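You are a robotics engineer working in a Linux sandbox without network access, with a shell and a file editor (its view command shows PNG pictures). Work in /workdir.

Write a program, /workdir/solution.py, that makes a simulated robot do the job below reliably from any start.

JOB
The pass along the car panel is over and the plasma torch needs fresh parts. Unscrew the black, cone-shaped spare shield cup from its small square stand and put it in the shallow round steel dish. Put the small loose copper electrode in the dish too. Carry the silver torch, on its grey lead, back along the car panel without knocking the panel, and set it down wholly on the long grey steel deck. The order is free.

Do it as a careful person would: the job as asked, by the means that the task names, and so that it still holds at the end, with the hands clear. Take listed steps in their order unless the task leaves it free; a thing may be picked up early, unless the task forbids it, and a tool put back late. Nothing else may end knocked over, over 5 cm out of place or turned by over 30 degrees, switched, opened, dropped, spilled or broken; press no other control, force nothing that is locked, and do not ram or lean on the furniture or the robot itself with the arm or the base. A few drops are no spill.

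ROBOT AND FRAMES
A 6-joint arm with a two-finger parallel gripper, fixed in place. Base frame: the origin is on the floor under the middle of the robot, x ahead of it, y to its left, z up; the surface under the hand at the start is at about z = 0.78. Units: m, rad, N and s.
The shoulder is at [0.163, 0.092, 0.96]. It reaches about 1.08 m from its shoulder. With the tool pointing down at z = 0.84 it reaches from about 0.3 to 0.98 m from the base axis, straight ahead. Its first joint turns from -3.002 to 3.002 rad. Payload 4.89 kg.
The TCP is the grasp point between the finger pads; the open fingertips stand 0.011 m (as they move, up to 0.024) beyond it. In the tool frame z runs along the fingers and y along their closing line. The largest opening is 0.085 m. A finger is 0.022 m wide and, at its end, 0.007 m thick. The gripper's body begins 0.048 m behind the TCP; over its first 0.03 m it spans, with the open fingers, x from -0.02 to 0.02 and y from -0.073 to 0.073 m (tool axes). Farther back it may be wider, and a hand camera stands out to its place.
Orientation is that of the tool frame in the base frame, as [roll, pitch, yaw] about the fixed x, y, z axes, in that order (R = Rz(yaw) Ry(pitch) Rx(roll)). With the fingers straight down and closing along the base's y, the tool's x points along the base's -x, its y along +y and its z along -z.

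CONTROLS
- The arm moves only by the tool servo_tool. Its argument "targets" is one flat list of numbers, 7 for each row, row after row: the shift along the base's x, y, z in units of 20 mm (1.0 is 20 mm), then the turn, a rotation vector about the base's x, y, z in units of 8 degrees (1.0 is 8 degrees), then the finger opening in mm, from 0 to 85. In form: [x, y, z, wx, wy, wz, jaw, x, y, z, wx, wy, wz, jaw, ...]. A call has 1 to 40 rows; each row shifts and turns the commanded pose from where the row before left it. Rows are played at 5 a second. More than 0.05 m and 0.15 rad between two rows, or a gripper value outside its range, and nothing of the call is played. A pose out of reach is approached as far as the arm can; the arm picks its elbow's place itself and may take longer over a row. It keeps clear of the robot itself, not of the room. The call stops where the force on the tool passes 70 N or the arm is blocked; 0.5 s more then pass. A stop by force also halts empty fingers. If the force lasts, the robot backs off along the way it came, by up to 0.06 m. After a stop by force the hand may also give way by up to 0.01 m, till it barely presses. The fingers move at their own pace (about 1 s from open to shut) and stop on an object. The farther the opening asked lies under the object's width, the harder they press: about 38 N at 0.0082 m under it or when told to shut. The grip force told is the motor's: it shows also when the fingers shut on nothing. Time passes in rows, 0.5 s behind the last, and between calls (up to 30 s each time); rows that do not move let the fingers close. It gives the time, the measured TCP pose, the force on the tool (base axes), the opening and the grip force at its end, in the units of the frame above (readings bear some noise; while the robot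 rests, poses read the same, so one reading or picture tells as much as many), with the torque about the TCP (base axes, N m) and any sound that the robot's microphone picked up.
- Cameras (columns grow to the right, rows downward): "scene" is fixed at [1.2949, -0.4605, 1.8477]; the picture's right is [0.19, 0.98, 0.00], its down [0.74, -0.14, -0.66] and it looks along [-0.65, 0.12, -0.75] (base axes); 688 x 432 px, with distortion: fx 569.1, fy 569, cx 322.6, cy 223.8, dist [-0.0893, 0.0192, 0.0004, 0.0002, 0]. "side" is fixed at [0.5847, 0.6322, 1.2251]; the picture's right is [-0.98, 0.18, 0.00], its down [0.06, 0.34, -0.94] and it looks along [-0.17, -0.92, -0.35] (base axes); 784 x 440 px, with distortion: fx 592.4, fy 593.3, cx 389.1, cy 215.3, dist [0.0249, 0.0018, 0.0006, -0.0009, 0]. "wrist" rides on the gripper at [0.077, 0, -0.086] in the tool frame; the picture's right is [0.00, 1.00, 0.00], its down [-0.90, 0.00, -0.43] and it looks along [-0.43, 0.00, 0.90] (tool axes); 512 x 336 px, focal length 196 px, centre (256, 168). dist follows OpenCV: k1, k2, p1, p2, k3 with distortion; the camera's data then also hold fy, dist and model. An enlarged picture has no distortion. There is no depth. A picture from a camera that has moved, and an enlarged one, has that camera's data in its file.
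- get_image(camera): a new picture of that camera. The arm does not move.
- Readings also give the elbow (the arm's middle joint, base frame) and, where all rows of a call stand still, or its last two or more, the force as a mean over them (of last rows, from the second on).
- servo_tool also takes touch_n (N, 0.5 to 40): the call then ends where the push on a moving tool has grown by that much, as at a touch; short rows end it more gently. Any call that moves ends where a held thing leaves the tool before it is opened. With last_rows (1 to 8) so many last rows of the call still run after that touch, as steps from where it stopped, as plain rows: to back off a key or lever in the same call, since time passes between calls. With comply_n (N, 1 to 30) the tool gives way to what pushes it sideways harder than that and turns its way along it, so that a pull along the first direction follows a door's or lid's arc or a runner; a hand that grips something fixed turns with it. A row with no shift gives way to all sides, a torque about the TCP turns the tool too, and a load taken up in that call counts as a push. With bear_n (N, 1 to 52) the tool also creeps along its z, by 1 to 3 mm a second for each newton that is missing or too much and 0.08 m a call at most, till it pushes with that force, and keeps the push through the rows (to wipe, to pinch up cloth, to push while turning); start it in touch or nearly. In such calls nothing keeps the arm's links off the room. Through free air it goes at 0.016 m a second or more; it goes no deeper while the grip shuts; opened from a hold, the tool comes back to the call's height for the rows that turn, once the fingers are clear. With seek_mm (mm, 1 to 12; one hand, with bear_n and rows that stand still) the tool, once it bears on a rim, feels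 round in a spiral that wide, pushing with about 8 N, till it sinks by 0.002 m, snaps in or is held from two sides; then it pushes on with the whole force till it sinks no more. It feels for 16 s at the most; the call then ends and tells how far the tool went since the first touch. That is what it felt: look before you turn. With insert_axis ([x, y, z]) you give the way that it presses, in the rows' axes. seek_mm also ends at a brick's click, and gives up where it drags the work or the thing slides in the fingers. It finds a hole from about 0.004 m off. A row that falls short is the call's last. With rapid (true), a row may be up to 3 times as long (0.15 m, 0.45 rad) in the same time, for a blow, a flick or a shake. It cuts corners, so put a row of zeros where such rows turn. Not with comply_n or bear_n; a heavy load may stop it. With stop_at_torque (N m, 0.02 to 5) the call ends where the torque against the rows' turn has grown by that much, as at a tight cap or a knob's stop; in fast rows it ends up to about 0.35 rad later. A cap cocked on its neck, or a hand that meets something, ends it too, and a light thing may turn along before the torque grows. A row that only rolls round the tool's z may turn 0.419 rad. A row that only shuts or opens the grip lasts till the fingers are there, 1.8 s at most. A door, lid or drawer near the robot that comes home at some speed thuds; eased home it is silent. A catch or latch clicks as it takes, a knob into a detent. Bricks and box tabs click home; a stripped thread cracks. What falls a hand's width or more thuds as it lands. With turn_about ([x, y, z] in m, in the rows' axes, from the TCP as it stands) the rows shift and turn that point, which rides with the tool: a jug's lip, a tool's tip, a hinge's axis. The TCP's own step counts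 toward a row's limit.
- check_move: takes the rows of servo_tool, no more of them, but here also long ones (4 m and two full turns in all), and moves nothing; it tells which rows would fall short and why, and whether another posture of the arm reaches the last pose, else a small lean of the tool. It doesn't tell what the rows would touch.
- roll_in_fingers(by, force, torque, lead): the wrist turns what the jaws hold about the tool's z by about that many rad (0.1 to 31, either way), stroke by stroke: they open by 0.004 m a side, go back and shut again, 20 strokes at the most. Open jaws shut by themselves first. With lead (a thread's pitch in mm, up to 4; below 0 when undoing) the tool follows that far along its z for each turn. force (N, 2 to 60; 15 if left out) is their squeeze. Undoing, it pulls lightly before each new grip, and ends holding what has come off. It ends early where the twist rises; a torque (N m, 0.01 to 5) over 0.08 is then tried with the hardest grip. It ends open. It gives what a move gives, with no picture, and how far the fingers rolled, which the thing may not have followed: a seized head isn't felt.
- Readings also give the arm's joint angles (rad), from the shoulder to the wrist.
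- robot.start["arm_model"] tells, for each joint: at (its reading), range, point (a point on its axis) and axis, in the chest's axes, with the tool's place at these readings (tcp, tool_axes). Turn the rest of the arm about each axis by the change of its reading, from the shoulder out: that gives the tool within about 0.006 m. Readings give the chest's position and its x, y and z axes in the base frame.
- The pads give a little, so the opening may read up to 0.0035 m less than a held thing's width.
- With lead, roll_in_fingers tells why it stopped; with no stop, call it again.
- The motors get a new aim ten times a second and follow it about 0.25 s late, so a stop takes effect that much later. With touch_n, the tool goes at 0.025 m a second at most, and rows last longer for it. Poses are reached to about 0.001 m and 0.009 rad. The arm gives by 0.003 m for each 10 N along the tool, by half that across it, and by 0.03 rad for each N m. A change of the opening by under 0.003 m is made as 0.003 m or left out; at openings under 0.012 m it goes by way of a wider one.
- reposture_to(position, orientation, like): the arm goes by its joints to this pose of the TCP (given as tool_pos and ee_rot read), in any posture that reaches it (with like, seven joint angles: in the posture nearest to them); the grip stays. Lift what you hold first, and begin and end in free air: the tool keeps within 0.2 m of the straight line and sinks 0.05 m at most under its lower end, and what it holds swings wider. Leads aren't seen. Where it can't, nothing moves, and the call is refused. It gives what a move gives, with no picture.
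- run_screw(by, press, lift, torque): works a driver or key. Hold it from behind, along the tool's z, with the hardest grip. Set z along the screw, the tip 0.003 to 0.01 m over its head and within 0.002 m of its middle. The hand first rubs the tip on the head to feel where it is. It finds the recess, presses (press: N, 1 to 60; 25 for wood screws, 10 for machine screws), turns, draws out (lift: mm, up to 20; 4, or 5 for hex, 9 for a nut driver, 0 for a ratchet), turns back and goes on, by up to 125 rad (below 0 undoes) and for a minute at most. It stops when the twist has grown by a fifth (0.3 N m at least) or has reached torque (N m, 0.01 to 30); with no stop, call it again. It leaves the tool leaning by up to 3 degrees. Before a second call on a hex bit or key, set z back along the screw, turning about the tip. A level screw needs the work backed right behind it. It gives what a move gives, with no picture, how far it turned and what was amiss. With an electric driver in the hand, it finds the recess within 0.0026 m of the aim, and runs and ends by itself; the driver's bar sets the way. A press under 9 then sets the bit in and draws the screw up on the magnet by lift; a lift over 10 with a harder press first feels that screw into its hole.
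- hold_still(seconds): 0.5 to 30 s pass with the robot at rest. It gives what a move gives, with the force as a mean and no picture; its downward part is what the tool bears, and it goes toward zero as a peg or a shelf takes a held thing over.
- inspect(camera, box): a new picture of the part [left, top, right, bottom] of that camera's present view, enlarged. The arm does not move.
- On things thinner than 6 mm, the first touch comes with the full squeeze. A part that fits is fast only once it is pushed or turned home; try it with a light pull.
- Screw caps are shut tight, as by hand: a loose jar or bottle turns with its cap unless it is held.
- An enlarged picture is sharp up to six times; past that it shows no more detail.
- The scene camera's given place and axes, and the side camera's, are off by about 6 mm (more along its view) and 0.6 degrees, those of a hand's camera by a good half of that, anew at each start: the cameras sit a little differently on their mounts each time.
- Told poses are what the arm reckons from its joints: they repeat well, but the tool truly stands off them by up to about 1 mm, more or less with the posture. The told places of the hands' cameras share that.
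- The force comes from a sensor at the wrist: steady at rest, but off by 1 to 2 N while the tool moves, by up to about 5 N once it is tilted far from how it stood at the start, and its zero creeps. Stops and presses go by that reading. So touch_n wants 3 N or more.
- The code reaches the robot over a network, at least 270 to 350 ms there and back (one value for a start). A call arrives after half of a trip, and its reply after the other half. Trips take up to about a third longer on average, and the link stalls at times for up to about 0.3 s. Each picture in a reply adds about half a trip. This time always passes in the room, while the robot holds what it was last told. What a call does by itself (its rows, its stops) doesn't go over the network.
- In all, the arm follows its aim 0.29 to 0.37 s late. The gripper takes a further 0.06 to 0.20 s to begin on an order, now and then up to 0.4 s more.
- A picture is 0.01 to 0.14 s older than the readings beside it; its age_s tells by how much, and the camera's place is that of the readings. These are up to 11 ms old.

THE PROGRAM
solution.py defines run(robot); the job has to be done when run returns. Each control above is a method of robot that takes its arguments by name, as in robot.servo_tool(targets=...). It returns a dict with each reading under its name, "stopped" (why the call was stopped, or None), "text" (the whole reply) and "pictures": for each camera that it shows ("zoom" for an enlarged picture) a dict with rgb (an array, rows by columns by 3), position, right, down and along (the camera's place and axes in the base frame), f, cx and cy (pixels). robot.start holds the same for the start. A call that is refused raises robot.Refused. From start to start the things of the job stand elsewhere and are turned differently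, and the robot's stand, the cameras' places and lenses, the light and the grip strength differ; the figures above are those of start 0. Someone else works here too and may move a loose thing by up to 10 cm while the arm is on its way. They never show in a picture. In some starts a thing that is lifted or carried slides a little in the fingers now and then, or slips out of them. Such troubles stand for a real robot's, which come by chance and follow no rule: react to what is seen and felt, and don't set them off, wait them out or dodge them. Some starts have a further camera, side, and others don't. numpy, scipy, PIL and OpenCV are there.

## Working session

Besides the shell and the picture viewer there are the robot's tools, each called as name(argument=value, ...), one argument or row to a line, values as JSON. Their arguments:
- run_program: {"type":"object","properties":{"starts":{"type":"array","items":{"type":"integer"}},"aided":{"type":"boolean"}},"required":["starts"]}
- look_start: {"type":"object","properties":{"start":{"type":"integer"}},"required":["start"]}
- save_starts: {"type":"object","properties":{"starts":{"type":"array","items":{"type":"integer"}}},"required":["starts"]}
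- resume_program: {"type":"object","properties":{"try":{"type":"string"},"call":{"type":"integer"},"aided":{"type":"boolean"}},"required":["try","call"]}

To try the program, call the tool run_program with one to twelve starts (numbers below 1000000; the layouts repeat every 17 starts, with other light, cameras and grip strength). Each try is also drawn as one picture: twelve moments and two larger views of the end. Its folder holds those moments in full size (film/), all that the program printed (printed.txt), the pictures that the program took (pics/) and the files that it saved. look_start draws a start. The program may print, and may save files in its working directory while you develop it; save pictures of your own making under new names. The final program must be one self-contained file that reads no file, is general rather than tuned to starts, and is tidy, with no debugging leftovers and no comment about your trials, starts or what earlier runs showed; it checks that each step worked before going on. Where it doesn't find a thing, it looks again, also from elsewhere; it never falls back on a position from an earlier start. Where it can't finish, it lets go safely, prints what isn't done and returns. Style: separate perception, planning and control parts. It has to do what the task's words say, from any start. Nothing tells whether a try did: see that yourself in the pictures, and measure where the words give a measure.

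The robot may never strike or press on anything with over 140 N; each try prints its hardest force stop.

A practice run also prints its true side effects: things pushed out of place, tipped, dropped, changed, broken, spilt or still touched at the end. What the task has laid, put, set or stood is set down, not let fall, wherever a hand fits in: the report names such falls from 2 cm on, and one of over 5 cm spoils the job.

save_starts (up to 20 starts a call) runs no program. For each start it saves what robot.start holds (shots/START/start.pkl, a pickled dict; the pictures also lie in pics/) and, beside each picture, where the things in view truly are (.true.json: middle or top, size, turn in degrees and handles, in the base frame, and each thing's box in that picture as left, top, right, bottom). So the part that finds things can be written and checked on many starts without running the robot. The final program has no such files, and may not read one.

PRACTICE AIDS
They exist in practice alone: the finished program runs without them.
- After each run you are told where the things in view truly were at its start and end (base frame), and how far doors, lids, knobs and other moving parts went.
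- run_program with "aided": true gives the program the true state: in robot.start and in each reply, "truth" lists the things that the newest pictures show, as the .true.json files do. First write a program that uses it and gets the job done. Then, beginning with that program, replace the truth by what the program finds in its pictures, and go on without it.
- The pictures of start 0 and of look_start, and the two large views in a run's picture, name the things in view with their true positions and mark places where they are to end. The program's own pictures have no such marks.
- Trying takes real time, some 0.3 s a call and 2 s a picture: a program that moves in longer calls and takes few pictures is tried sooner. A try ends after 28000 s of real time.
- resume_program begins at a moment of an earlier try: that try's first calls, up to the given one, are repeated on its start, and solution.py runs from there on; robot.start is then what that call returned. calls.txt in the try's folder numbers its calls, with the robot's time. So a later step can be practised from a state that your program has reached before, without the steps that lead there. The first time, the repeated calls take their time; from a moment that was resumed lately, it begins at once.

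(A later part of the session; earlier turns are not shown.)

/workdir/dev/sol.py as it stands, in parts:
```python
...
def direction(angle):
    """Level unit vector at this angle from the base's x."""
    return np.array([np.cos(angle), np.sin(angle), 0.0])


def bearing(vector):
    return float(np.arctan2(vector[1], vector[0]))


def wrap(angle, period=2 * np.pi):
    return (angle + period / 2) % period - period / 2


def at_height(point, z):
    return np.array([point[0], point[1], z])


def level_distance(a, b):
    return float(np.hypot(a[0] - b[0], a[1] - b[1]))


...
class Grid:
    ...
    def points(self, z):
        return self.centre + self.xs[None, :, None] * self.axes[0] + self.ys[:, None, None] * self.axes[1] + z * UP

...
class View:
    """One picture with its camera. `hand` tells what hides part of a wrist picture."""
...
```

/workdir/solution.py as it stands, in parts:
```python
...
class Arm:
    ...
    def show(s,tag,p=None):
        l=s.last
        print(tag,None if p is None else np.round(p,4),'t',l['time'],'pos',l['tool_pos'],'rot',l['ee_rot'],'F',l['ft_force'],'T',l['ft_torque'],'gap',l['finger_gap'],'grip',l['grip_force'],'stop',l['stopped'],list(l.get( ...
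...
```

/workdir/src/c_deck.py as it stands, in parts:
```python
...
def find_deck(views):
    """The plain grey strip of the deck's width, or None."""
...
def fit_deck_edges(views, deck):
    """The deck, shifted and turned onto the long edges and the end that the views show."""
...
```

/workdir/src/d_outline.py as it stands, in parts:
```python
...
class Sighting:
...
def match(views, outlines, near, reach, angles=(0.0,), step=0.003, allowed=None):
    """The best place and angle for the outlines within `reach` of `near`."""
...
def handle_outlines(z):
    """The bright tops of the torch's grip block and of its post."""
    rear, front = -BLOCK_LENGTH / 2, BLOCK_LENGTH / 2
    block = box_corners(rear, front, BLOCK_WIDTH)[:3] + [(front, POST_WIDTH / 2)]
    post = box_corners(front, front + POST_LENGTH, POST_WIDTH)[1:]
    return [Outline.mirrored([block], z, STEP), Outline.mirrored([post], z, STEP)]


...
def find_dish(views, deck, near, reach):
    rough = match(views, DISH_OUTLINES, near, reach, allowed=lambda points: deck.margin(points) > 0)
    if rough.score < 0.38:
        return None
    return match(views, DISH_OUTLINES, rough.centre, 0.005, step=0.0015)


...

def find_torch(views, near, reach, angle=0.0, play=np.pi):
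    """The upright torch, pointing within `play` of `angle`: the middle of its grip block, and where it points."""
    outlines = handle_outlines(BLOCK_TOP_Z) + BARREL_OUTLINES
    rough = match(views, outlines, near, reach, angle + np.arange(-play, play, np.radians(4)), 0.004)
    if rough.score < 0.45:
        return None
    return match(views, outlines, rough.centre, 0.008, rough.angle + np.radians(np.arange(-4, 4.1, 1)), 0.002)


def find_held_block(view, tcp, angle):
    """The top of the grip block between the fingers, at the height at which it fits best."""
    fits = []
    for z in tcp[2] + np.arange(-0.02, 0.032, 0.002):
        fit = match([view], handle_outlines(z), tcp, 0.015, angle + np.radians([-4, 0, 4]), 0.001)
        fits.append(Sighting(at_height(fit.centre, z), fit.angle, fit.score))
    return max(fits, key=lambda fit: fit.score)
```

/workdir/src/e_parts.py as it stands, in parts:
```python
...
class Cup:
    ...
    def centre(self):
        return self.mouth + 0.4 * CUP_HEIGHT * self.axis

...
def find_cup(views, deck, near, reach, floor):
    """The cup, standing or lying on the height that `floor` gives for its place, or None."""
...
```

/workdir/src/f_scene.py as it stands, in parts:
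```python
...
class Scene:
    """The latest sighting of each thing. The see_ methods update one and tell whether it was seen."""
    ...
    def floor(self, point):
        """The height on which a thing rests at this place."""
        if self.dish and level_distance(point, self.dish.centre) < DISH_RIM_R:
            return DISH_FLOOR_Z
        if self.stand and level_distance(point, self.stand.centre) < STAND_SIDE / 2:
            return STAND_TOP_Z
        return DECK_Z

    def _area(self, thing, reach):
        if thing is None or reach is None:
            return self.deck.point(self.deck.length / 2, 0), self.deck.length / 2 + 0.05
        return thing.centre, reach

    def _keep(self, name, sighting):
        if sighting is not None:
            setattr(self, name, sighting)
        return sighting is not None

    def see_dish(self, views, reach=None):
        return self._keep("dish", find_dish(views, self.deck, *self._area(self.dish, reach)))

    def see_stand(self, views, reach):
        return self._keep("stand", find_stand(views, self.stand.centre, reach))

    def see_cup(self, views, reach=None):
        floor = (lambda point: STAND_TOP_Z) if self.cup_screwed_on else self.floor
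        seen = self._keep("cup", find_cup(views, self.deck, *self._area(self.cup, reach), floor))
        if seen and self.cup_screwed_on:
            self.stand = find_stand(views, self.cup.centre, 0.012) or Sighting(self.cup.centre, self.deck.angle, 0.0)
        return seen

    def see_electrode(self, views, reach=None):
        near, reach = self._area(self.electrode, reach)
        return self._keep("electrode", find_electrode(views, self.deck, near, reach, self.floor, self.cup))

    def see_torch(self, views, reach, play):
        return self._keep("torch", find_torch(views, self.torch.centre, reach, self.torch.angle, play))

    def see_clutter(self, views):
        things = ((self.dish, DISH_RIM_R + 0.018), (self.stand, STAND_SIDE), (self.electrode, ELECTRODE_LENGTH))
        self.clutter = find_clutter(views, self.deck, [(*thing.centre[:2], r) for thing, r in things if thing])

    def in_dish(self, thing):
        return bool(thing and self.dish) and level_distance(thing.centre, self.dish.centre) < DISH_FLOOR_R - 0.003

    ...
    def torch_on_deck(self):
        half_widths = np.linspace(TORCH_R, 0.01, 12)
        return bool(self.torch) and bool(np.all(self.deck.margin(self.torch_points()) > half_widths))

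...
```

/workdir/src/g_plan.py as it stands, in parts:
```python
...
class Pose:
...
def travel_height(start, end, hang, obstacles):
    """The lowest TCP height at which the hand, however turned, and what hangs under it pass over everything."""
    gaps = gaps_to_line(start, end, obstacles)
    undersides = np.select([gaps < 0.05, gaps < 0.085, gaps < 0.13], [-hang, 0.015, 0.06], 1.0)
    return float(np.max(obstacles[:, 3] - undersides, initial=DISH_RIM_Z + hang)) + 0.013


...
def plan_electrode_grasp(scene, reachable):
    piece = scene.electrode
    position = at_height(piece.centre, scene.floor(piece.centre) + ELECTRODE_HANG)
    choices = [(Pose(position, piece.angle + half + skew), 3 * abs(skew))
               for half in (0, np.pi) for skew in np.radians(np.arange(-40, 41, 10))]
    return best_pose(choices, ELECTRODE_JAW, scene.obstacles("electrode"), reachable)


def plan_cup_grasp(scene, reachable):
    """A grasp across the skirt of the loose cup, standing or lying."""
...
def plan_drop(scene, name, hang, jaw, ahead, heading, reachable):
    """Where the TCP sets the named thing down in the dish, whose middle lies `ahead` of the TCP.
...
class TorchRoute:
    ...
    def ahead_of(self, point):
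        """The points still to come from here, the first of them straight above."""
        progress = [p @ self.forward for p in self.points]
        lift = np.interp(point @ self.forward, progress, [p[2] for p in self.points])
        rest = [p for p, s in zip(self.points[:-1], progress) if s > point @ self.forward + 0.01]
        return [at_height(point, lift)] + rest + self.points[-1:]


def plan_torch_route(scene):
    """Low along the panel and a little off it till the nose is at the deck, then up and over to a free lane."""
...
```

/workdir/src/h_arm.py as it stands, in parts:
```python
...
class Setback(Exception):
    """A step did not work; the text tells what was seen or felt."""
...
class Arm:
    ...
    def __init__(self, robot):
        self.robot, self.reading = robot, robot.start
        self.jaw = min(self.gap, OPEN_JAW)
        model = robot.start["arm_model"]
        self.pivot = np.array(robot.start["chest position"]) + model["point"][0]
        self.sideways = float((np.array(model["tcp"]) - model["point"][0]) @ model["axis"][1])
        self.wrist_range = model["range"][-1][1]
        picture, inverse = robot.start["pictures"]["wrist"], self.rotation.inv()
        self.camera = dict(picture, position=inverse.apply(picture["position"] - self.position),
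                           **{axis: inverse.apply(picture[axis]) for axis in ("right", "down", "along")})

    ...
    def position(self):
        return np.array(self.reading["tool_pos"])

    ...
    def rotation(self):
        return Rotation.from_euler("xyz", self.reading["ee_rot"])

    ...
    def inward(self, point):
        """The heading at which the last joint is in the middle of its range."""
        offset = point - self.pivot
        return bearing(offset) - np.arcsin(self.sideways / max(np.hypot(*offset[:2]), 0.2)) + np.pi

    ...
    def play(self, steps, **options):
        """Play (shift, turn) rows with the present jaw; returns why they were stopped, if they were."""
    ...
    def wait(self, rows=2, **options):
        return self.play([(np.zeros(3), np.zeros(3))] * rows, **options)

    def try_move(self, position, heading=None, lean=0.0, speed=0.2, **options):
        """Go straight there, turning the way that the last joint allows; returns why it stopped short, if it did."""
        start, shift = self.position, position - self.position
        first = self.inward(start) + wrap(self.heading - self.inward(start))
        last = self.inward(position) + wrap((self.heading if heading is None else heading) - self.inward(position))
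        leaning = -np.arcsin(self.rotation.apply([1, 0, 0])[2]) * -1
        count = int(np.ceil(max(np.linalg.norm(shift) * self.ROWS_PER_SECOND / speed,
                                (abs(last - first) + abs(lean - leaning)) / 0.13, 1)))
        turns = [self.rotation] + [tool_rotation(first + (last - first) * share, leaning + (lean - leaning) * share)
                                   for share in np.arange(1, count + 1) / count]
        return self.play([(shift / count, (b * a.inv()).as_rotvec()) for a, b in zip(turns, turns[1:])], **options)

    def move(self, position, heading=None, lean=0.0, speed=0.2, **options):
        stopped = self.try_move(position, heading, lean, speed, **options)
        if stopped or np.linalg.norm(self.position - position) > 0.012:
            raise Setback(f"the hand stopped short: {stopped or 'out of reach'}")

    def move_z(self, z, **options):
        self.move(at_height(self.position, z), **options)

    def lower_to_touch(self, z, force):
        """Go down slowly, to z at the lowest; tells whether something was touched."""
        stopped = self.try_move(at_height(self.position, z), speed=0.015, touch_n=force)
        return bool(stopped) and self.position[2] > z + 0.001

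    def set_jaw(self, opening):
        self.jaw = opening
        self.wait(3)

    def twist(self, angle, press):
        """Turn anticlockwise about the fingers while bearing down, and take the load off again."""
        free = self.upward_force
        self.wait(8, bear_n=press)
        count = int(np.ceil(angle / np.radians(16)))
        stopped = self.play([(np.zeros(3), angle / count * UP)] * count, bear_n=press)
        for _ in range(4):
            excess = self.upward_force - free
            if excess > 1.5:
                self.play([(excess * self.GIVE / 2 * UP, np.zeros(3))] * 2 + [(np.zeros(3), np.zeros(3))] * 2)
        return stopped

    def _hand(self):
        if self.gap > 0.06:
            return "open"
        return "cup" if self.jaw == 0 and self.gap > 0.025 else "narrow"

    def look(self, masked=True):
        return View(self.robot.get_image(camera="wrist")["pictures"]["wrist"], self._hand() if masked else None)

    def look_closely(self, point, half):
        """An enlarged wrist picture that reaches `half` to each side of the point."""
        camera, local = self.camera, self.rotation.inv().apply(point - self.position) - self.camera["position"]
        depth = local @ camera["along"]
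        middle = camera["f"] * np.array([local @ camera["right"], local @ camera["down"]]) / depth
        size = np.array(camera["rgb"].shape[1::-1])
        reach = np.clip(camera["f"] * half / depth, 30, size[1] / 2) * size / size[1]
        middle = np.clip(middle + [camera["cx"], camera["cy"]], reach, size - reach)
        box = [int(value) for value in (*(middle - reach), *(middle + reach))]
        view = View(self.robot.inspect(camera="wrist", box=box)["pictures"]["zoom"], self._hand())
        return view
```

```bash
cd /workdir && python3 - <<'E'
s=open('src/h_arm.py').read()
s=s.replace("leaning = -np.arcsin(self.rotation.apply([1, 0, 0])[2]) * -1","leaning = np.arcsin(self.rotation.apply([1, 0, 0])[2])")
s=s.replace('''        view = View(self.robot.inspect(camera="wrist", box=box)["pictures"]["zoom"], self._hand())
        return view
''','''        return View(self.robot.inspect(camera="wrist", box=box)["pictures"]["zoom"], self._hand())
''')
a=s.index("        for _ in range(4):\n            excess"); b=s.index("    def _hand")
s=s[:a]+'''        self.ease_to(free)
        return stopped

    def ease_to(self, force):
        """Creep up or down until the upward force on the tool is about this."""
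        for _ in range(5):
            excess = self.upward_force - force
            if abs(excess) < 1.5:
                break
            self.play([(excess * self.GIVE / 2 * UP, np.zeros(3))] * 2 + [(np.zeros(3), np.zeros(3))] * 2)

'''+s[b:]
open('src/h_arm.py','w').write(s)
s=open('src/f_scene.py').read()
s=s.replace('''        return self._keep("dish", find_dish(views, self.deck, *self._area(self.dish, reach)))
''','''        dish = find_dish(views, self.deck, *self._area(self.dish, reach))
        if dish and self.in_dish(self.electrode):
            self.electrode.centre += dish.centre - self.dish.centre
        return self._keep("dish", dish)
''')
s=s.replace('''    def see_torch(self, views, reach, play):
        return self._keep("torch", find_torch(views, self.torch.centre, reach, self.torch.angle, play))
''','''    def see_torch(self, views, near, reach):
        return self._keep("torch", find_torch(views, near, reach))
''')
open('src/f_scene.py','w').write(s)
s=open('src/d_outline.py').read()
s=s.replace('''def find_torch(views, near, reach, angle=0.0, play=np.pi):
    """The upright torch, pointing within `play` of `angle`: the middle of its grip block, and where it points."""''','''def find_torch(views, near, reach):
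    """The upright torch: the middle of its grip block, and the way its nose points."""''')
s=s.replace("angle + np.arange(-play, play, np.radians(4))","np.radians(np.arange(0, 360, 4))")
s=s.replace('''def find_held_block(view, tcp, angle):
    """The top of the grip block between the fingers, at the height at which it fits best."""
    fits = []
    for z in tcp[2] + np.arange(-0.02, 0.032, 0.002):
        fit = match([view], handle_outlines(z), tcp, 0.015, angle + np.radians([-4, 0, 4]), 0.001)
        fits.append(Sighting(at_height(fit.centre, z), fit.angle, fit.score))
    return max(fits, key=lambda fit: fit.score)
''','''def find_block(view, near, angle, heights):
    """The top of the torch's grip block close to `near`, at that one of the heights at which it fits best."""
    fits = []
    for z in heights:
        fit = match([view], handle_outlines(z), near, 0.018, angle + np.radians([-4, 0, 4]), 0.001)
        fits.append(Sighting(at_height(fit.centre, z), fit.angle, fit.score))
    return max((fit for fit in fits if fit.score > 0.55), key=lambda fit: fit.score, default=None)
''')
open('src/d_outline.py','w').write(s)
E
cat > src/i_job.py <<'E'


# ---------------------------------------------------------------------------------------------
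# Control: the job
# ---------------------------------------------------------------------------------------------
@dataclass
class Load:
    """A part in the fingers: how far it hangs under the TCP, the gap it was taken with, how far
    it slides for each metre that the gap shrinks, and how far its middle lies ahead of the TCP."""
    name: str
    hang: float
    gap: float
    taper: float = 0.0
    ahead: float = 0.0

    def hang_at(self, gap):
        """With room for a slide that the gap does not show."""
        shrink = self.gap - gap
        return self.hang + bool(self.taper) * (0.006 if shrink < 0.001 else 0.012 + self.taper * shrink)


class Job:
    ATTEMPTS = 5
    SWEEP_RADIUS = 0.56
    SWEEPS = (((-80, -60, -40, -15, 15), SURVEY_Z + 0.01), ((30, 0, -25, -50, -70, -90), SURVEY_Z + 0.08))
    # Turn (degrees), push that holds the loose stand by friction (N), and whether to try lifting afterwards.
    STROKES = ((288, 40, False), (292, 6, True), (96, 6, True), (48, 50, False), (288, 6, True), (256, 6, True))

    def __init__(self, robot):
        self.arm, self.refusal = Arm(robot), robot.Refused
        self.scene = self.route = None
        self.strokes = list(self.STROKES)

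    # ----- looking ---------------------------------------------------------------------------
    def sweep(self, azimuths, z):
        """Pictures of the work place from an arc about the robot."""
        self.arm.move_z(max(z, self.arm.position[2]))
        views = []
        for azimuth in np.radians(azimuths):
            self.arm.move(at_height(self.SWEEP_RADIUS * direction(azimuth), z), azimuth + np.pi, np.radians(-8))
            views.append(self.arm.look())
        return views

    def look_round(self):
        """Sweep until both the deck and the torch are seen."""
        views = []
        for sweep in self.SWEEPS:
            views += self.sweep(*sweep)
            if self.scene is None:
                deck = find_deck(views)
                self.scene = deck and Scene(deck)
            if self.scene and self.scene.see_torch(views, self.SWEEP_RADIUS * direction(np.radians(-35)), 0.65):
                break
        return views

    def scan_deck(self, closer=False):
        """Pictures along the deck; the closer ones are taken from both of its sides."""
        deck, views = self.scene.deck, []
        facing = self.inner_heading(deck.end, deck.angle + np.pi / 2)
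        if closer:
            stations = [(along, heading, SURVEY_Z - 0.1) for heading, order in ((facing, 1), (facing + np.pi, -1))
                        for along in (0.1, 0.28, 0.46, 0.64)[::order]]
        else:
            stations = [(along, facing, SURVEY_Z) for along in (0.43, 0.16)]
        for along, heading, z in stations:
            self.hover(Pose(deck.point(along, 0) + 0.035 * direction(heading), heading), z)
            views.append(self.arm.look())
        return views

    def search(self, name, see):
        """Look for a thing from here, then along the deck, then along it more closely."""
        self.arm.move_z(max(self.arm.position[2], HOVER_Z + 0.08))
        if not (see([self.arm.look()]) or see(self.scan_deck()) or see(self.scan_deck(closer=True))):
            raise Setback(f"the {name} is not seen on the deck")

    def survey(self):
        views = self.look_round()
        if self.scene is None:
            raise Setback("the deck is not seen")
        scene, above = self.scene, self.scan_deck()
        scene.deck = fit_deck_edges(views + above, scene.deck)
        for see in (scene.see_dish, scene.see_cup, scene.see_electrode):
            see(above) or see(views + above)
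        scene.see_clutter(views + above)

    def check_dish(self):
        """Look into the dish from two sides, or until both parts are seen in it."""
        scene, arm = self.scene, self.arm
        wanted = [name for name in ("electrode", "cup") if name != "cup" or not scene.cup_screwed_on]
        for turn in (0, np.pi / 2):
            heading = self.inner_heading(scene.dish.centre, arm.heading + turn) if turn else arm.heading
            self.hover(Pose(scene.dish.centre - 0.04 * direction(heading), heading), HOVER_Z + 0.04)
            if not scene.see_dish([arm.look()], 0.13):
                self.search("dish", scene.see_dish)
                continue
            views = [arm.look_closely(at_height(scene.dish.centre, DISH_RIM_Z), 0.1)]
            if "cup" in wanted and scene.see_cup(views):
                wanted.remove("cup")
            if "electrode" in wanted and scene.see_electrode(views):
                wanted.remove("electrode")
            if not wanted:
                return
        for name in wanted:
            if scene.in_dish(getattr(scene, name)):
                setattr(scene, name, None)

    # ----- moving ----------------------------------------------------------------------------
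    def inner_heading(self, point, heading):
        """This heading or its opposite, whichever the wrist reaches more easily there."""
        return self.arm.inward(point) + wrap(heading - self.arm.inward(point), np.pi)

    def hover(self, pose, z=HOVER_Z):
        """Go over everything to a place above the pose."""
        arm, obstacles = self.arm, self.scene.obstacles()
        height = max(z, travel_height(arm.position, pose.position, FINGERTIP, obstacles))
        if arm.position[2] < height - 0.003:
            arm.move_z(height)
        arm.move(at_height(pose.position, max(height, arm.position[2])), pose.heading)
        height = max(z, travel_height(pose.position, pose.position, FINGERTIP, obstacles))
        if arm.position[2] > height + 0.003:
            arm.move_z(height)

    def grip(self, name, least, most):
        self.arm.set_jaw(0)
        if not least < self.arm.gap < most:
            raise Setback(f"the fingers shut to {1000 * self.arm.gap:.0f} mm on the {name}")

    def release(self, z):
        """Open a little, so as to touch nothing beside, and draw up."""
        self.arm.set_jaw(min(self.arm.gap + 0.016, OPEN_JAW))
        self.arm.move_z(max(z, self.arm.position[2] + 0.03), speed=0.08)
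        self.arm.set_jaw(OPEN_JAW)

    def let_go(self):
        """After a setback: set down whatever is still held, and get the hand clear."""
        arm = self.arm
        try:
            if arm.jaw == 0 and arm.gap > 0.005 and arm.lower_to_touch(DECK_Z + FINGERTIP, 5):
                arm.ease_to(arm.weightless)
            self.release(max(HOVER_Z, arm.position[2] + 0.06))
        except (Setback, self.refusal) as setback:
            print(f"Could not draw back: {setback}")

    def carry(self, load, pose):
        """Carry a part to above the pose, as low as is safe, feeling on the way that it is still held."""
        arm = self.arm
        for _ in range(30):
            if arm.gap < 0.6 * load.gap:
                raise Setback(f"the {load.name} has slipped out of the fingers")
            z = travel_height(arm.position, pose.position, load.hang_at(arm.gap), self.scene.obstacles(load.name))
            distance, turn = level_distance(arm.position, pose.position), abs(wrap(pose.heading - arm.heading))
            if arm.position[2] < z - 0.003:
                arm.move_z(z, speed=0.04)
            elif turn > 0.03:
                arm.move(arm.position, pose.heading)
            elif distance > 0.003:
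                target = arm.position + (pose.position - arm.position) * min(1.0, 0.05 / distance)
                arm.move(at_height(target, max(z, arm.position[2] - 0.03)), speed=0.06)
            else:
                return
        raise Setback(f"the {load.name} did not arrive")

    def put_in_dish(self, load):
        scene, arm = self.scene, self.arm

        def plan():
            return plan_drop(scene, load.name, load.hang, load.gap + 0.016, load.ahead, arm.heading, arm.reachable)

        for _ in range(self.ATTEMPTS):
            heading, expected = plan().heading, scene.dish.centre
            self.carry(load, Pose(expected - 0.045 * direction(heading), heading))
            if not scene.see_dish([arm.look()], 0.13):
                self.search("dish", scene.see_dish)
            elif level_distance(expected, scene.dish.centre) < 0.015:
                break
        else:
            raise Setback("the dish does not stay in place")
        drop = plan()
        self.carry(load, drop)
        arm.lower_to_touch(drop.position[2] - 0.008, 4)
        if arm.position[2] > DISH_FLOOR_Z + load.hang_at(arm.gap) + 0.014:
            raise Setback(f"the {load.name} met something above the dish's floor")
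        self.release(HOVER_Z + 0.04)
        self.check_dish()

    # ----- the electrode ---------------------------------------------------------------------
    def reach_electrode(self):
        """Bring the open fingers round the electrode, looking on the way down that it still lies there."""
        scene, arm = self.scene, self.arm
        for _ in range(2 * self.ATTEMPTS):
            if scene.electrode is None:
                self.search("electrode", scene.see_electrode)
            if scene.in_dish(scene.electrode):
                return False
            self.hover(plan_electrode_grasp(scene, arm.reachable))
            for height, half, tolerance in ((0.025, 0.06, 0.015), (0.0, 0.035, 0.008)):
                if not scene.see_electrode([arm.look_closely(scene.electrode.centre, half)], 0.1):
                    scene.electrode = None
                    break
                grasp = plan_electrode_grasp(scene, arm.reachable)
                if level_distance(grasp.position, arm.position) > tolerance:
                    break
                if height:
                    arm.jaw = ELECTRODE_JAW
                    arm.move(at_height(grasp.position, arm.position[2]), grasp.heading)
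                    arm.move_z(grasp.position[2] + height, touch_n=6)
            else:
                arm.move(grasp.position, touch_n=5)
                return True
        raise Setback("the electrode does not stay in place")

    def move_electrode(self):
        if self.scene.dish is None:
            self.search("dish", self.scene.see_dish)
        if not self.reach_electrode():
            return self.check_dish()
        hang = self.arm.position[2] - self.scene.floor(self.scene.electrode.centre)
        self.scene.electrode = None
        self.grip("electrode", 0.007, 0.027)
        self.put_in_dish(Load("electrode", hang, self.arm.gap))

    # ----- the cup ---------------------------------------------------------------------------
    def locate_cup(self):
        """Look at the cup from opposite sides, so that the error of the camera's mount cancels."""
        scene, arm = self.scene, self.arm
        for _ in range(self.ATTEMPTS):
            if scene.cup is None:
                self.search("cup", scene.see_cup)
            middle, cups = scene.cup.centre, []
            for turn in np.radians([25, -155]):
                self.hover(Pose(middle, arm.inward(middle) + turn))
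                if scene.see_cup([arm.look_closely(middle, 0.075)], 0.06):
                    cups.append(scene.cup)
            if len(cups) < 2:
                scene.cup = None
            elif cups[0].upright == cups[1].upright and all(level_distance(c.centre, middle) < 0.018 for c in cups):
                axis = cups[0].axis + cups[1].axis
                scene.cup = Cup((cups[0].mouth + cups[1].mouth) / 2, axis / np.linalg.norm(axis))
                return
        raise Setback("the cup does not stay in place")

    def grip_cup(self, grasp):
        arm = self.arm
        arm.jaw = CUP_JAW
        arm.move(at_height(grasp.position, arm.position[2]), grasp.heading)
        arm.try_move(grasp.position, touch_n=6)
        arm.wait()
        arm.weightless = arm.upward_force
        seen = find_cup([arm.look(masked=False)], self.scene.deck, grasp.position, 0.04, lambda point: self.scene.cup.mouth[2])
        if arm.position[2] > grasp.position[2] + 0.004:
            raise Setback("the hand met something on its way down to the cup")
        self.grip("cup", 2 * CUP_R - 0.004, 2 * CUP_R + 0.004)
        return Load("cup", CUP_HANG, arm.gap, taper=(CUP_NECK - CUP_SKIRT) / (CUP_R - CUP_NECK_R) / 2)

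    def comes_off(self, load):
        """Lift the cup; if the stand comes with it, as weight and picture tell, set both down again."""
        scene, arm = self.scene, self.arm
        seat = arm.position
        self.strokes.insert(0, (0, 0, True))
        arm.move_z(seat[2] + 0.014, speed=0.02)
        arm.wait(3)
        if arm.gap < load.gap - 0.002:
            raise Setback("the cup slid in the fingers as it was lifted")
        weight = arm.weightless - arm.upward_force
        if weight < 4.2:
            self.carry(load, Pose(seat - 0.04 * direction(arm.heading), arm.heading))
            if scene.see_stand([arm.look()], 0.015) or weight < 2.2:
                return True
            self.carry(load, Pose(seat, arm.heading))
        self.strokes.pop(0)
        arm.lower_to_touch(seat[2], 5)
        return False

    def unscrew_cup(self):
        """Turn the cup stroke by stroke; ends with it held clear of the stand."""
        scene, arm = self.scene, self.arm
        seat = scene.cup.mouth + CUP_HANG * UP
        while self.strokes:
            load = self.grip_cup(Pose(seat, arm.inward(seat) - np.radians(155)))
            angle, press, try_lifting = self.strokes.pop(0)
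            stopped = angle and arm.twist(np.radians(angle), press)
            if stopped:
                raise Setback(f"the cup did not turn: {stopped}")
            if try_lifting and self.comes_off(load):
                scene.cup_screwed_on = False
                return load
            arm.set_jaw(CUP_JAW)
            arm.move_z(seat[2] + 0.012)
        raise Setback("the cup does not come off its stand")

    def move_cup(self):
        scene, arm = self.scene, self.arm
        if scene.dish is None:
            self.search("dish", scene.see_dish)
        self.locate_cup()
        if scene.in_dish(scene.cup):
            return self.check_dish()
        if scene.cup_screwed_on:
            load = self.unscrew_cup()
        else:
            load = self.grip_cup(plan_cup_grasp(scene, arm.reachable))
            if not scene.cup.upright:
                middle = scene.cup.mouth + CUP_HEIGHT / 2 * scene.cup.axis
                load = Load("cup", arm.position[2] - scene.floor(middle), arm.gap,
                            ahead=float((middle - arm.position) @ direction(arm.heading)))
        scene.cup = None
        self.put_in_dish(load)

    # ----- the torch -------------------------------------------------------------------------
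    def check_torch(self, near, angle):
        """Look at the torch from its side; it counts as unknown unless it is seen."""
        views = []
        for ahead in (0.07, 0.0):
            place = near + ahead * direction(angle)
            self.hover(Pose(place, self.inner_heading(place, angle + np.pi / 2)), SURVEY_Z - 0.02)
            views.append(self.arm.look())
        self.scene.torch = None
        return self.scene.see_torch(views, near, 0.15)

    def reach_torch(self):
        """Bring the open fingers round the grip block, looking from just above that it still stands there."""
        scene, arm = self.scene, self.arm
        for _ in range(self.ATTEMPTS):
            near, angle = (scene.torch.centre, scene.torch.angle) if scene.torch else (arm.position, arm.heading)
            if not self.check_torch(near, angle):
                self.look_round()
                if scene.torch is None:
                    raise Setback("the torch is not seen standing anywhere")
                continue
            torch = scene.torch
            if scene.torch_on_deck():
                return False
            arm.jaw = TORCH_JAW
            arm.move(at_height(torch.centre, BLOCK_TOP_Z + 0.08), torch.angle)
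            block = find_block(arm.look(masked=False), torch.centre, torch.angle, [BLOCK_TOP_Z])
            if block and level_distance(block.centre, torch.centre) < 0.014:
                arm.move(at_height((block.centre + torch.centre) / 2, BLOCK_TOP_Z + 0.035))
                arm.move_z(TORCH_GRIP_Z, touch_n=6)
                return True
        raise Setback("the torch does not stay in place")

    def block_height(self):
        """How far the grip block's top stands above the TCP, or None where it is not made out."""
        tcp = self.arm.position
        block = find_block(self.arm.look(masked=False), tcp, self.arm.heading, tcp[2] + np.arange(-0.02, 0.036, 0.002))
        return block and block.centre[2] - tcp[2]

    def grip_torch(self):
        self.arm.wait()
        self.arm.weightless = self.arm.upward_force
        self.grip("torch", BLOCK_WIDTH - 0.004, BLOCK_WIDTH + 0.005)
        return self.block_height()

    def set_torch_down(self):
        if not self.arm.lower_to_touch(TORCH_GRIP_Z - 0.01, 10):
            raise Setback("nothing bears the torch here")
        self.arm.ease_to(self.arm.weightless - 3)

    def move_torch(self):
        scene, arm = self.scene, self.arm
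        if self.route is None:
            self.note_changes()
        if not self.reach_torch():
            return
        self.route = self.route or plan_torch_route(scene)
        scene.torch = None
        seated, slid = self.grip_torch(), 0.0
        for index, point in enumerate(self.route.ahead_of(arm.position)):
            if slid > 0.014 and point[2] <= TORCH_LOW:
                self.set_torch_down()
                arm.set_jaw(arm.gap + 0.008)
                arm.move_z(TORCH_GRIP_Z, touch_n=6)
                seated, slid = self.grip_torch(), 0.0
                arm.move_z(TORCH_GRIP_Z + TORCH_LOW, speed=0.04)
            if index == 0:
                arm.move_z(TORCH_GRIP_Z + point[2], speed=0.04)
            else:
                arm.move(point + (TORCH_GRIP_Z + slid) * UP, self.route.heading, touch_n=25)
            if arm.gap < BLOCK_WIDTH - 0.006:
                raise Setback("the torch has slipped out of the fingers")
            height = self.block_height()
            if None not in (seated, height):
                slid = max(0.0, seated - height - 0.004)
        self.set_torch_down()
        arm.set_jaw(TORCH_JAW)
        self.release(BLOCK_TOP_Z + 0.1)
        self.check_torch(arm.position, arm.heading)

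    def note_changes(self):
        """See afresh what stands on the deck."""
        scene, views = self.scene, self.scan_deck()
        scene.see_dish(views)
        if scene.stand:
            scene.see_stand(views, 0.12)
        scene.see_clutter(views)

    # ----- the whole -------------------------------------------------------------------------
    def attempt(self, what, step):
        try:
            step()
        except (Setback, self.refusal) as setback:
            print(f"While trying to {what}: {setback}.")
            self.let_go()

    def run(self):
        goals = (("put the electrode in the dish", self.move_electrode, lambda s: s.in_dish(s.electrode)),
                 ("put the cup in the dish", self.move_cup, lambda s: s.in_dish(s.cup) and not s.cup_screwed_on),
                 ("set the torch on the deck", self.move_torch, lambda s: s.torch_on_deck()))
        self.attempt("survey the work place", self.survey)
        for _ in range(2 if self.scene else 0):
            for what, step, done in goals:
                for _ in range(self.ATTEMPTS):
                    if not done(self.scene):
                        self.attempt(what, step)
            if self.scene.dish:
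                self.attempt("look into the dish", self.check_dish)
            if all(done(self.scene) for _, _, done in goals):
                break
        self.attempt("draw back", lambda: self.arm.move_z(SURVEY_Z))
        left = [what for what, _, done in goals if not (self.scene and done(self.scene))]
        print("Not done: " + "; ".join(left) if left else "The cup and the electrode are in the dish; the torch is on the deck.")


def run(robot):
    Job(robot).run()
E
sed -i 's/        self.jaw = min(self.gap, OPEN_JAW)/        self.jaw = min(self.gap, OPEN_JAW)\n        self.weightless = self.upward_force/' src/h_arm.py
cat > dev/harness.py <<'E'


# ======== dev harness ========
import time as _time, pickle as _pickle, functools as _ft, traceback as _tb
_print=print
_T={}; _G={'n':0,'o':None,'t':0}
_U=np.array([1,-1,0])/2**.5; _V=np.array([1,1,0])/2**.5
def _log(*k):
    with open('log.txt','a') as f: _print(f"{_G['t']:6.1f}",*k,file=f)
def print(*k): _log('PRINT',*k); _print(f"{_G['t']:.0f}",*k)
def _uv(p):
    p=np.array(p,float)-(_G['o'] if _G['o'] is not None else 0); return f'({p@_U:.3f},{p@_V:.3f},{p[2]:.4f})'
_NAMES={'electrode':'spare electrode','dish':'steel parts dish','cup':'spare shield cup','stand':'left cup stand','torch':'plasma torch'}
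class _Robot:
    def __init__(s,r):
        s._r=r; s.start=r.start; s.Refused=r.Refused; s._upd(r.start); s.last=r.start
        if 'plasma torch' in _T: _G['o']=np.array(_T['plasma torch']['centre'])*[1,1,0]+[0.1057,0.6007,0]
    def _upd(s,r):
        for t in r.get('truth',[]): _T[t['name']]=t
    def __getattr__(s,name):
        def call(**kw):
            r=getattr(s._r,name)(**kw); s._upd(r)
            if 'tool_pos' in r:
                _G['t']=r['time']; s.last=r
                ex=[x for x in r['text'].split('\n') if x.split(':')[0] not in ('time','tool_pos','ee_rot','ft_force','ft_torque','finger_gap','grip_force','joint angles','elbow','chest position','chest axes','mean force',"joints allow a turn about the tool's z of")]
                h=np.degrees(bearing(Rotation.from_euler('xyz',r['ee_rot']).apply([1,0,0])))
                _log('   .',len(kw.get('targets',[]))//7,{k:v for k,v in kw.items() if k!='targets'} or '',_uv(r['tool_pos']),f'h{h:.0f}',r.get('mean force',r['ft_force']),'tz',r['ft_torque'][2],'gap',r['finger_gap'],r['grip_force'],[e[:70] for e in ex] or '')
            else:
                _G['n']+=1; _log('   pic',_G['n'],name)
                _pickle.dump(dict(pictures=r['pictures'],T=dict(_T),gap=s.last['finger_gap'],tool=(np.array(s.last['tool_pos']),Rotation.from_euler('xyz',s.last['ee_rot']).as_matrix())),open(f"{_G['n']:02d}_p.pkl",'wb'))
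            return r
        return call
def _desc(x,key=None):
    if isinstance(x,(Sighting,Cup)):
        c=x.centre; s=_uv(c)+(f' a{np.degrees(x.angle):.0f}' if isinstance(x,Sighting) else ' up' if x.upright else f' lying{np.degrees(bearing(x.axis)):.0f}')+f' s{x.score:.2f}'
        t=_T.get(_NAMES.get(key))
        if t:
            tc=np.array(t['centre'])-(.021*direction(np.radians(t['yaw']-90)) if key=='torch' else 0); s+=f" err{level_distance(tc,c)*1e3:.1f} [true {_uv(t['centre'])} y{t['yaw']} t{t['tilt']}]"
        return s
    if isinstance(x,Pose): return _uv(x.position)+f' h{np.degrees(x.heading):.0f}'
    if isinstance(x,TorchRoute): return ' '.join(_uv(p) for p in x.points)
    if isinstance(x,Deck): return _uv(x.end)+f' {np.degrees(x.angle):.1f} {x.length:.2f}'
    if isinstance(x,np.ndarray): return str(x.shape)
    return str(x)[:100]
def _wrap(f,key):
    @_ft.wraps(f)
    def g(*a,**k):
        t=_time.process_time(); r=f(*a,**k); _log(' ',f.__name__,_desc(r,key),f'{_time.process_time()-t:.1f}s'); return r
    return g
for _n,_k in dict(find_dish='dish',find_stand='stand',find_cup='cup',find_electrode='electrode',find_torch='torch',find_block='torch',fit_deck_edges=None,find_clutter=None,plan_electrode_grasp=None,plan_cup_grasp=None,plan_drop=None,plan_torch_route=None).items():
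    globals()[_n]=_wrap(globals()[_n],_k)
def _wrapm(f):
    def g(s,*a,**k):
        _log(f.__name__,*[x for x in a if isinstance(x,str)]); return f(s,*a,**k)
    return g
for _n in ('survey','search','check_dish','let_go','put_in_dish','move_electrode','locate_cup','grip_cup','comes_off','move_cup','move_torch','check_torch','grip_torch','set_torch_down'):
    if hasattr(Job,_n): setattr(Job,_n,_wrapm(getattr(Job,_n)))
_run=run
def run(robot):
    try: _run(_Robot(robot))
    except Exception: _log(_tb.format_exc()); _print(_tb.format_exc()[-900:])
E
cat > dev/mk.sh <<'E'
#!/bin/bash
cd /workdir; cat src/[a-z]_*.py > solution.py; for f in "$@"; do cat dev/$f.py >> solution.py; done; python3 -c "import solution" && rm -rf __pycache__; wc -l solution.py
E
chmod +x dev/mk.sh; dev/mk.sh harness
```

```text
1428 solution.py
```

run_program(
  starts=[0,5,9,20],
  aided=true,
)

```text
start 0: the program ran to its end; ended at 1195 s after 657 calls; force stops 0; side effects: none; picture: runs/013_start0/film.png
truly, at the start (base frame, m): left cup stand middle [0.624, -0.083, 0.797], turned 135.0 degrees; spare shield cup middle [0.624, -0.083, 0.84], turned 135.0 degrees; steel parts dish middle [0.481, 0.054, 0.801], turned -135.0 degrees; spare electrode middle [0.789, -0.247, 0.785], turned -92.0 degrees; plasma torch middle [0.227, -0.636, 0.871], turned 133.0 degrees; steel deck top [1.068, -0.502, 0.78], turned 135.0 degrees; near right strap nut middle [0.527, -0.465, 0.812], turned 135.0 degrees; near right strap middle [0.554, -0.466, 0.805], turned to -0.0 degrees (shut 0.0, open 50.0); shield cup middle [0.309, -0.558, 0.809], turned 133.0 degrees
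truly, at the end (base frame, m): left cup stand middle [0.625, -0.082, 0.797], turned 135.0 degrees; spare shield cup middle [0.477, 0.059, 0.831], turned -7.0 degrees; steel parts dish middle [0.481, 0.054, 0.801], turned -135.0 degrees; spare electrode middle [0.787, -0.251, 0.785], turned -92.0 degrees; plasma torch middle [0.747, -0.221, 0.875], turned 120.0 degrees; steel deck top [1.068, -0.502, 0.78], turned 135.0 degrees; tape measure middle [0.571, 0.154, 0.813], turned -145.0 degrees
truly, parts that move: near right strap turns from 0 (shut) to 50 (open) degrees: -0 at the start, -0 to -0 on the way, -0 at the end
167 While trying to put the electrode in the dish: the electrode does not stay in place.
301 While trying to put the electrode in the dish: the electrode does not stay in place.
436 While trying to put the electrode in the dish: the electrode does not stay in place.
571 While trying to put the electrode in the dish: the electrode does not stay in place.
705 While trying to put the electrode in the dish: the electrode does not stay in place.
989 While trying to put the electrode in the dish: the electrode does not stay in place.
1036 While trying to put the electrode in the dish: the electrode does not stay in place.
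1082 While trying to put the electrode in the dish: the electrode does not stay in place.
1129 While trying to put the electrode in the dish: the electrode does not stay in place.
1177 While trying to put the electrode in the dish: the electrode does not stay in place.
1194 Not done: put the electrode in the dish

start 5: the program ran to its end; ended at 563 s after 269 calls; force stops 0; side effects: none; picture: runs/013_start5/film.png
truly, at the start (base frame, m): left cup stand middle [0.671, -0.204, 0.797], turned 135.0 degrees; spare shield cup middle [0.671, -0.204, 0.84], turned 135.0 degrees; steel parts dish middle [0.678, -0.042, 0.801], turned 135.0 degrees; spare electrode middle [0.918, -0.239, 0.785], turned 179.0 degrees; plasma torch middle [0.298, -0.636, 0.871], turned 133.0 degrees; steel deck top [1.138, -0.502, 0.78], turned 135.0 degrees; tape measure middle [0.618, 0.033, 0.813], turned -145.0 degrees
truly, at the end (base frame, m): left cup stand middle [0.671, -0.205, 0.797], turned 135.0 degrees; spare shield cup middle [0.675, -0.042, 0.831], turned 3.0 degrees; steel parts dish middle [0.678, -0.042, 0.801], turned 135.0 degrees; spare electrode middle [0.918, -0.239, 0.785], turned 179.0 degrees; plasma torch middle [0.826, -0.228, 0.872], turned 122.0 degrees; steel deck top [1.138, -0.502, 0.78], turned 135.0 degrees; tape measure middle [0.618, 0.033, 0.813], turned -145.0 degrees; shield cup middle [0.923, -0.17, 0.81], turned 122.0 degrees
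truly, parts that move: near right strap turns from 0 (shut) to 50 (open) degrees: -0 at the start, -0 to -0 on the way, -0 at the end
46 While trying to put the electrode in the dish: the hand stopped short: out of reach.
49 Could not draw back: the hand stopped short: out of reach
50 While trying to put the electrode in the dish: the hand stopped short: out of reach.
53 Could not draw back: the hand stopped short: out of reach
54 While trying to put the electrode in the dish: the hand stopped short: out of reach.
57 Could not draw back: the hand stopped short: out of reach
58 While trying to put the electrode in the dish: the hand stopped short: out of reach.
61 Could not draw back: the hand stopped short: out of reach
62 While trying to put the electrode in the dish: the hand stopped short: out of reach.
65 Could not draw back: the hand stopped short: out of reach
273 While trying to set the torch on the deck: the hand stopped short: out of reach.
276 Could not draw back: the hand stopped short: out of reach
342 While trying to put the electrode in the dish: the electrode does not stay in place.
391 While trying to put the electrode in the dish: the electrode does not stay in place.
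455 While trying to put the electrode in the dish: the electrode does not stay in place.
503 While trying to put the electrode in the dish: the electrode does not stay in place.
549 While trying to put the electrode in the dish: the electrode does not stay in place.
563 Not done: put the electrode in the dish

start 9: the program ran to its end; ended at 1594 s after 941 calls; force stops 0; side effects: none; picture: runs/013_start9/film.png
truly, at the start (base frame, m): left cup stand middle [0.681, -0.144, 0.797], turned 135.0 degrees; spare shield cup middle [0.681, -0.144, 0.84], turned 135.0 degrees; steel parts dish middle [0.688, 0.019, 0.801], turned 135.0 degrees; spare electrode middle [0.879, 0.029, 0.785], turned -160.0 degrees; plasma torch middle [0.298, -0.565, 0.871], turned 133.0 degrees; steel deck top [1.138, -0.431, 0.78], turned 135.0 degrees; shield cup middle [0.379, -0.488, 0.809], turned 133.0 degrees
truly, at the end (base frame, m): left cup stand middle [0.681, -0.142, 0.797], turned 135.0 degrees; spare shield cup middle [0.681, 0.026, 0.831], turned -6.0 degrees; steel parts dish middle [0.688, 0.019, 0.801], turned 135.0 degrees; spare electrode middle [0.879, 0.029, 0.785], turned -160.0 degrees; plasma torch middle [0.828, -0.151, 0.872], turned 122.0 degrees; steel deck top [1.138, -0.431, 0.78], turned 135.0 degrees; tape measure middle [0.628, 0.094, 0.813], turned -145.0 degrees; shield cup middle [0.924, -0.092, 0.81], turned 122.0 degrees
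truly, parts that move: near right strap turns from 0 (shut) to 50 (open) degrees: -0 at the start, -0 to -0 on the way, -0 at the end
166 While trying to put the electrode in the dish: the electrode does not stay in place.
298 While trying to put the electrode in the dish: the electrode does not stay in place.
430 While trying to put the electrode in the dish: the electrode does not stay in place.
564 While trying to put the electrode in the dish: the electrode does not stay in place.
695 While trying to put the electrode in the dish: the electrode does not stay in place.
1049 While trying to put the electrode in the dish: the electrode does not stay in place.
1182 While trying to put the electrode in the dish: the electrode does not stay in place.
1314 While trying to put the electrode in the dish: the electrode does not stay in place.
1447 While trying to put the electrode in the dish: the electrode does not stay in place.
1580 While trying to put the electrode in the dish: the electrode does not stay in place.
1594 Not done: put the electrode in the dish

start 20: the program ran to its end; ended at 976 s after 590 calls; force stops 0; side effects: none; picture: runs/013_start20/film.png
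truly, at the start (base frame, m): left cup stand middle [0.607, -0.1, 0.797], turned 135.0 degrees; spare shield cup middle [0.607, -0.1, 0.84], turned 135.0 degrees; steel parts dish middle [0.798, 0.037, 0.801], turned -40.0 degrees; spare electrode middle [0.772, -0.241, 0.785], turned -31.0 degrees; plasma torch middle [0.262, -0.6, 0.871], turned 133.0 degrees; steel deck top [1.103, -0.467, 0.78], turned 135.0 degrees; tape measure middle [0.554, 0.137, 0.813], turned -145.0 degrees
truly, at the end (base frame, m): left cup stand middle [0.607, -0.099, 0.797], turned 135.0 degrees; spare shield cup middle [0.794, 0.039, 0.831], turned -6.0 degrees; steel parts dish middle [0.798, 0.037, 0.801], turned -40.0 degrees; spare electrode middle [0.773, -0.245, 0.785], turned -32.0 degrees; plasma torch middle [0.792, -0.187, 0.872], turned 122.0 degrees; steel deck top [1.103, -0.467, 0.78], turned 135.0 degrees; shield cup middle [0.889, -0.129, 0.81], turned 122.0 degrees; tape measure middle [0.554, 0.137, 0.813], turned -145.0 degrees
truly, parts that move: near right strap turns from 0 (shut) to 50 (open) degrees: -0 at the start, -0 to -0 on the way, -0 at the end
155 While trying to put the electrode in the dish: the electrode does not stay in place.
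275 While trying to put the electrode in the dish: the electrode does not stay in place.
394 While trying to put the electrode in the dish: the electrode does not stay in place.
514 While trying to put the electrode in the dish: the electrode does not stay in place.
633 While trying to put the electrode in the dish: the electrode does not stay in place.
886 While trying to put the electrode in the dish: the hand stopped short: stopped in row 3: the force on the tool changed by as much as was asked; the commanded pose now lies on the row's line, as far along as the tool got.
906 While trying to put the electrode in the dish: the hand stopped short: stopped in row 5: the force on the tool changed by as much as was asked; the commanded pose now lies on the row's line, as far along as the tool got.
923 While trying to put the electrode in the dish: the hand stopped short: stopped in row 5: the force on the tool changed by as much as was asked; the commanded pose now lies on the row's line, as far along as the tool got.
940 While trying to put the electrode in the dish: the hand stopped short: stopped in row 5: the force on the tool changed by as much as was asked; the commanded pose now lies on the row's line, as far along as the tool got.
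958 While trying to put the electrode in the dish: the hand stopped short: stopped in row 5: the force on the tool changed by as much as was asked; the commanded pose now lies on the row's line, as far along as the tool got.
975 Not done: put the electrode in the dish
```

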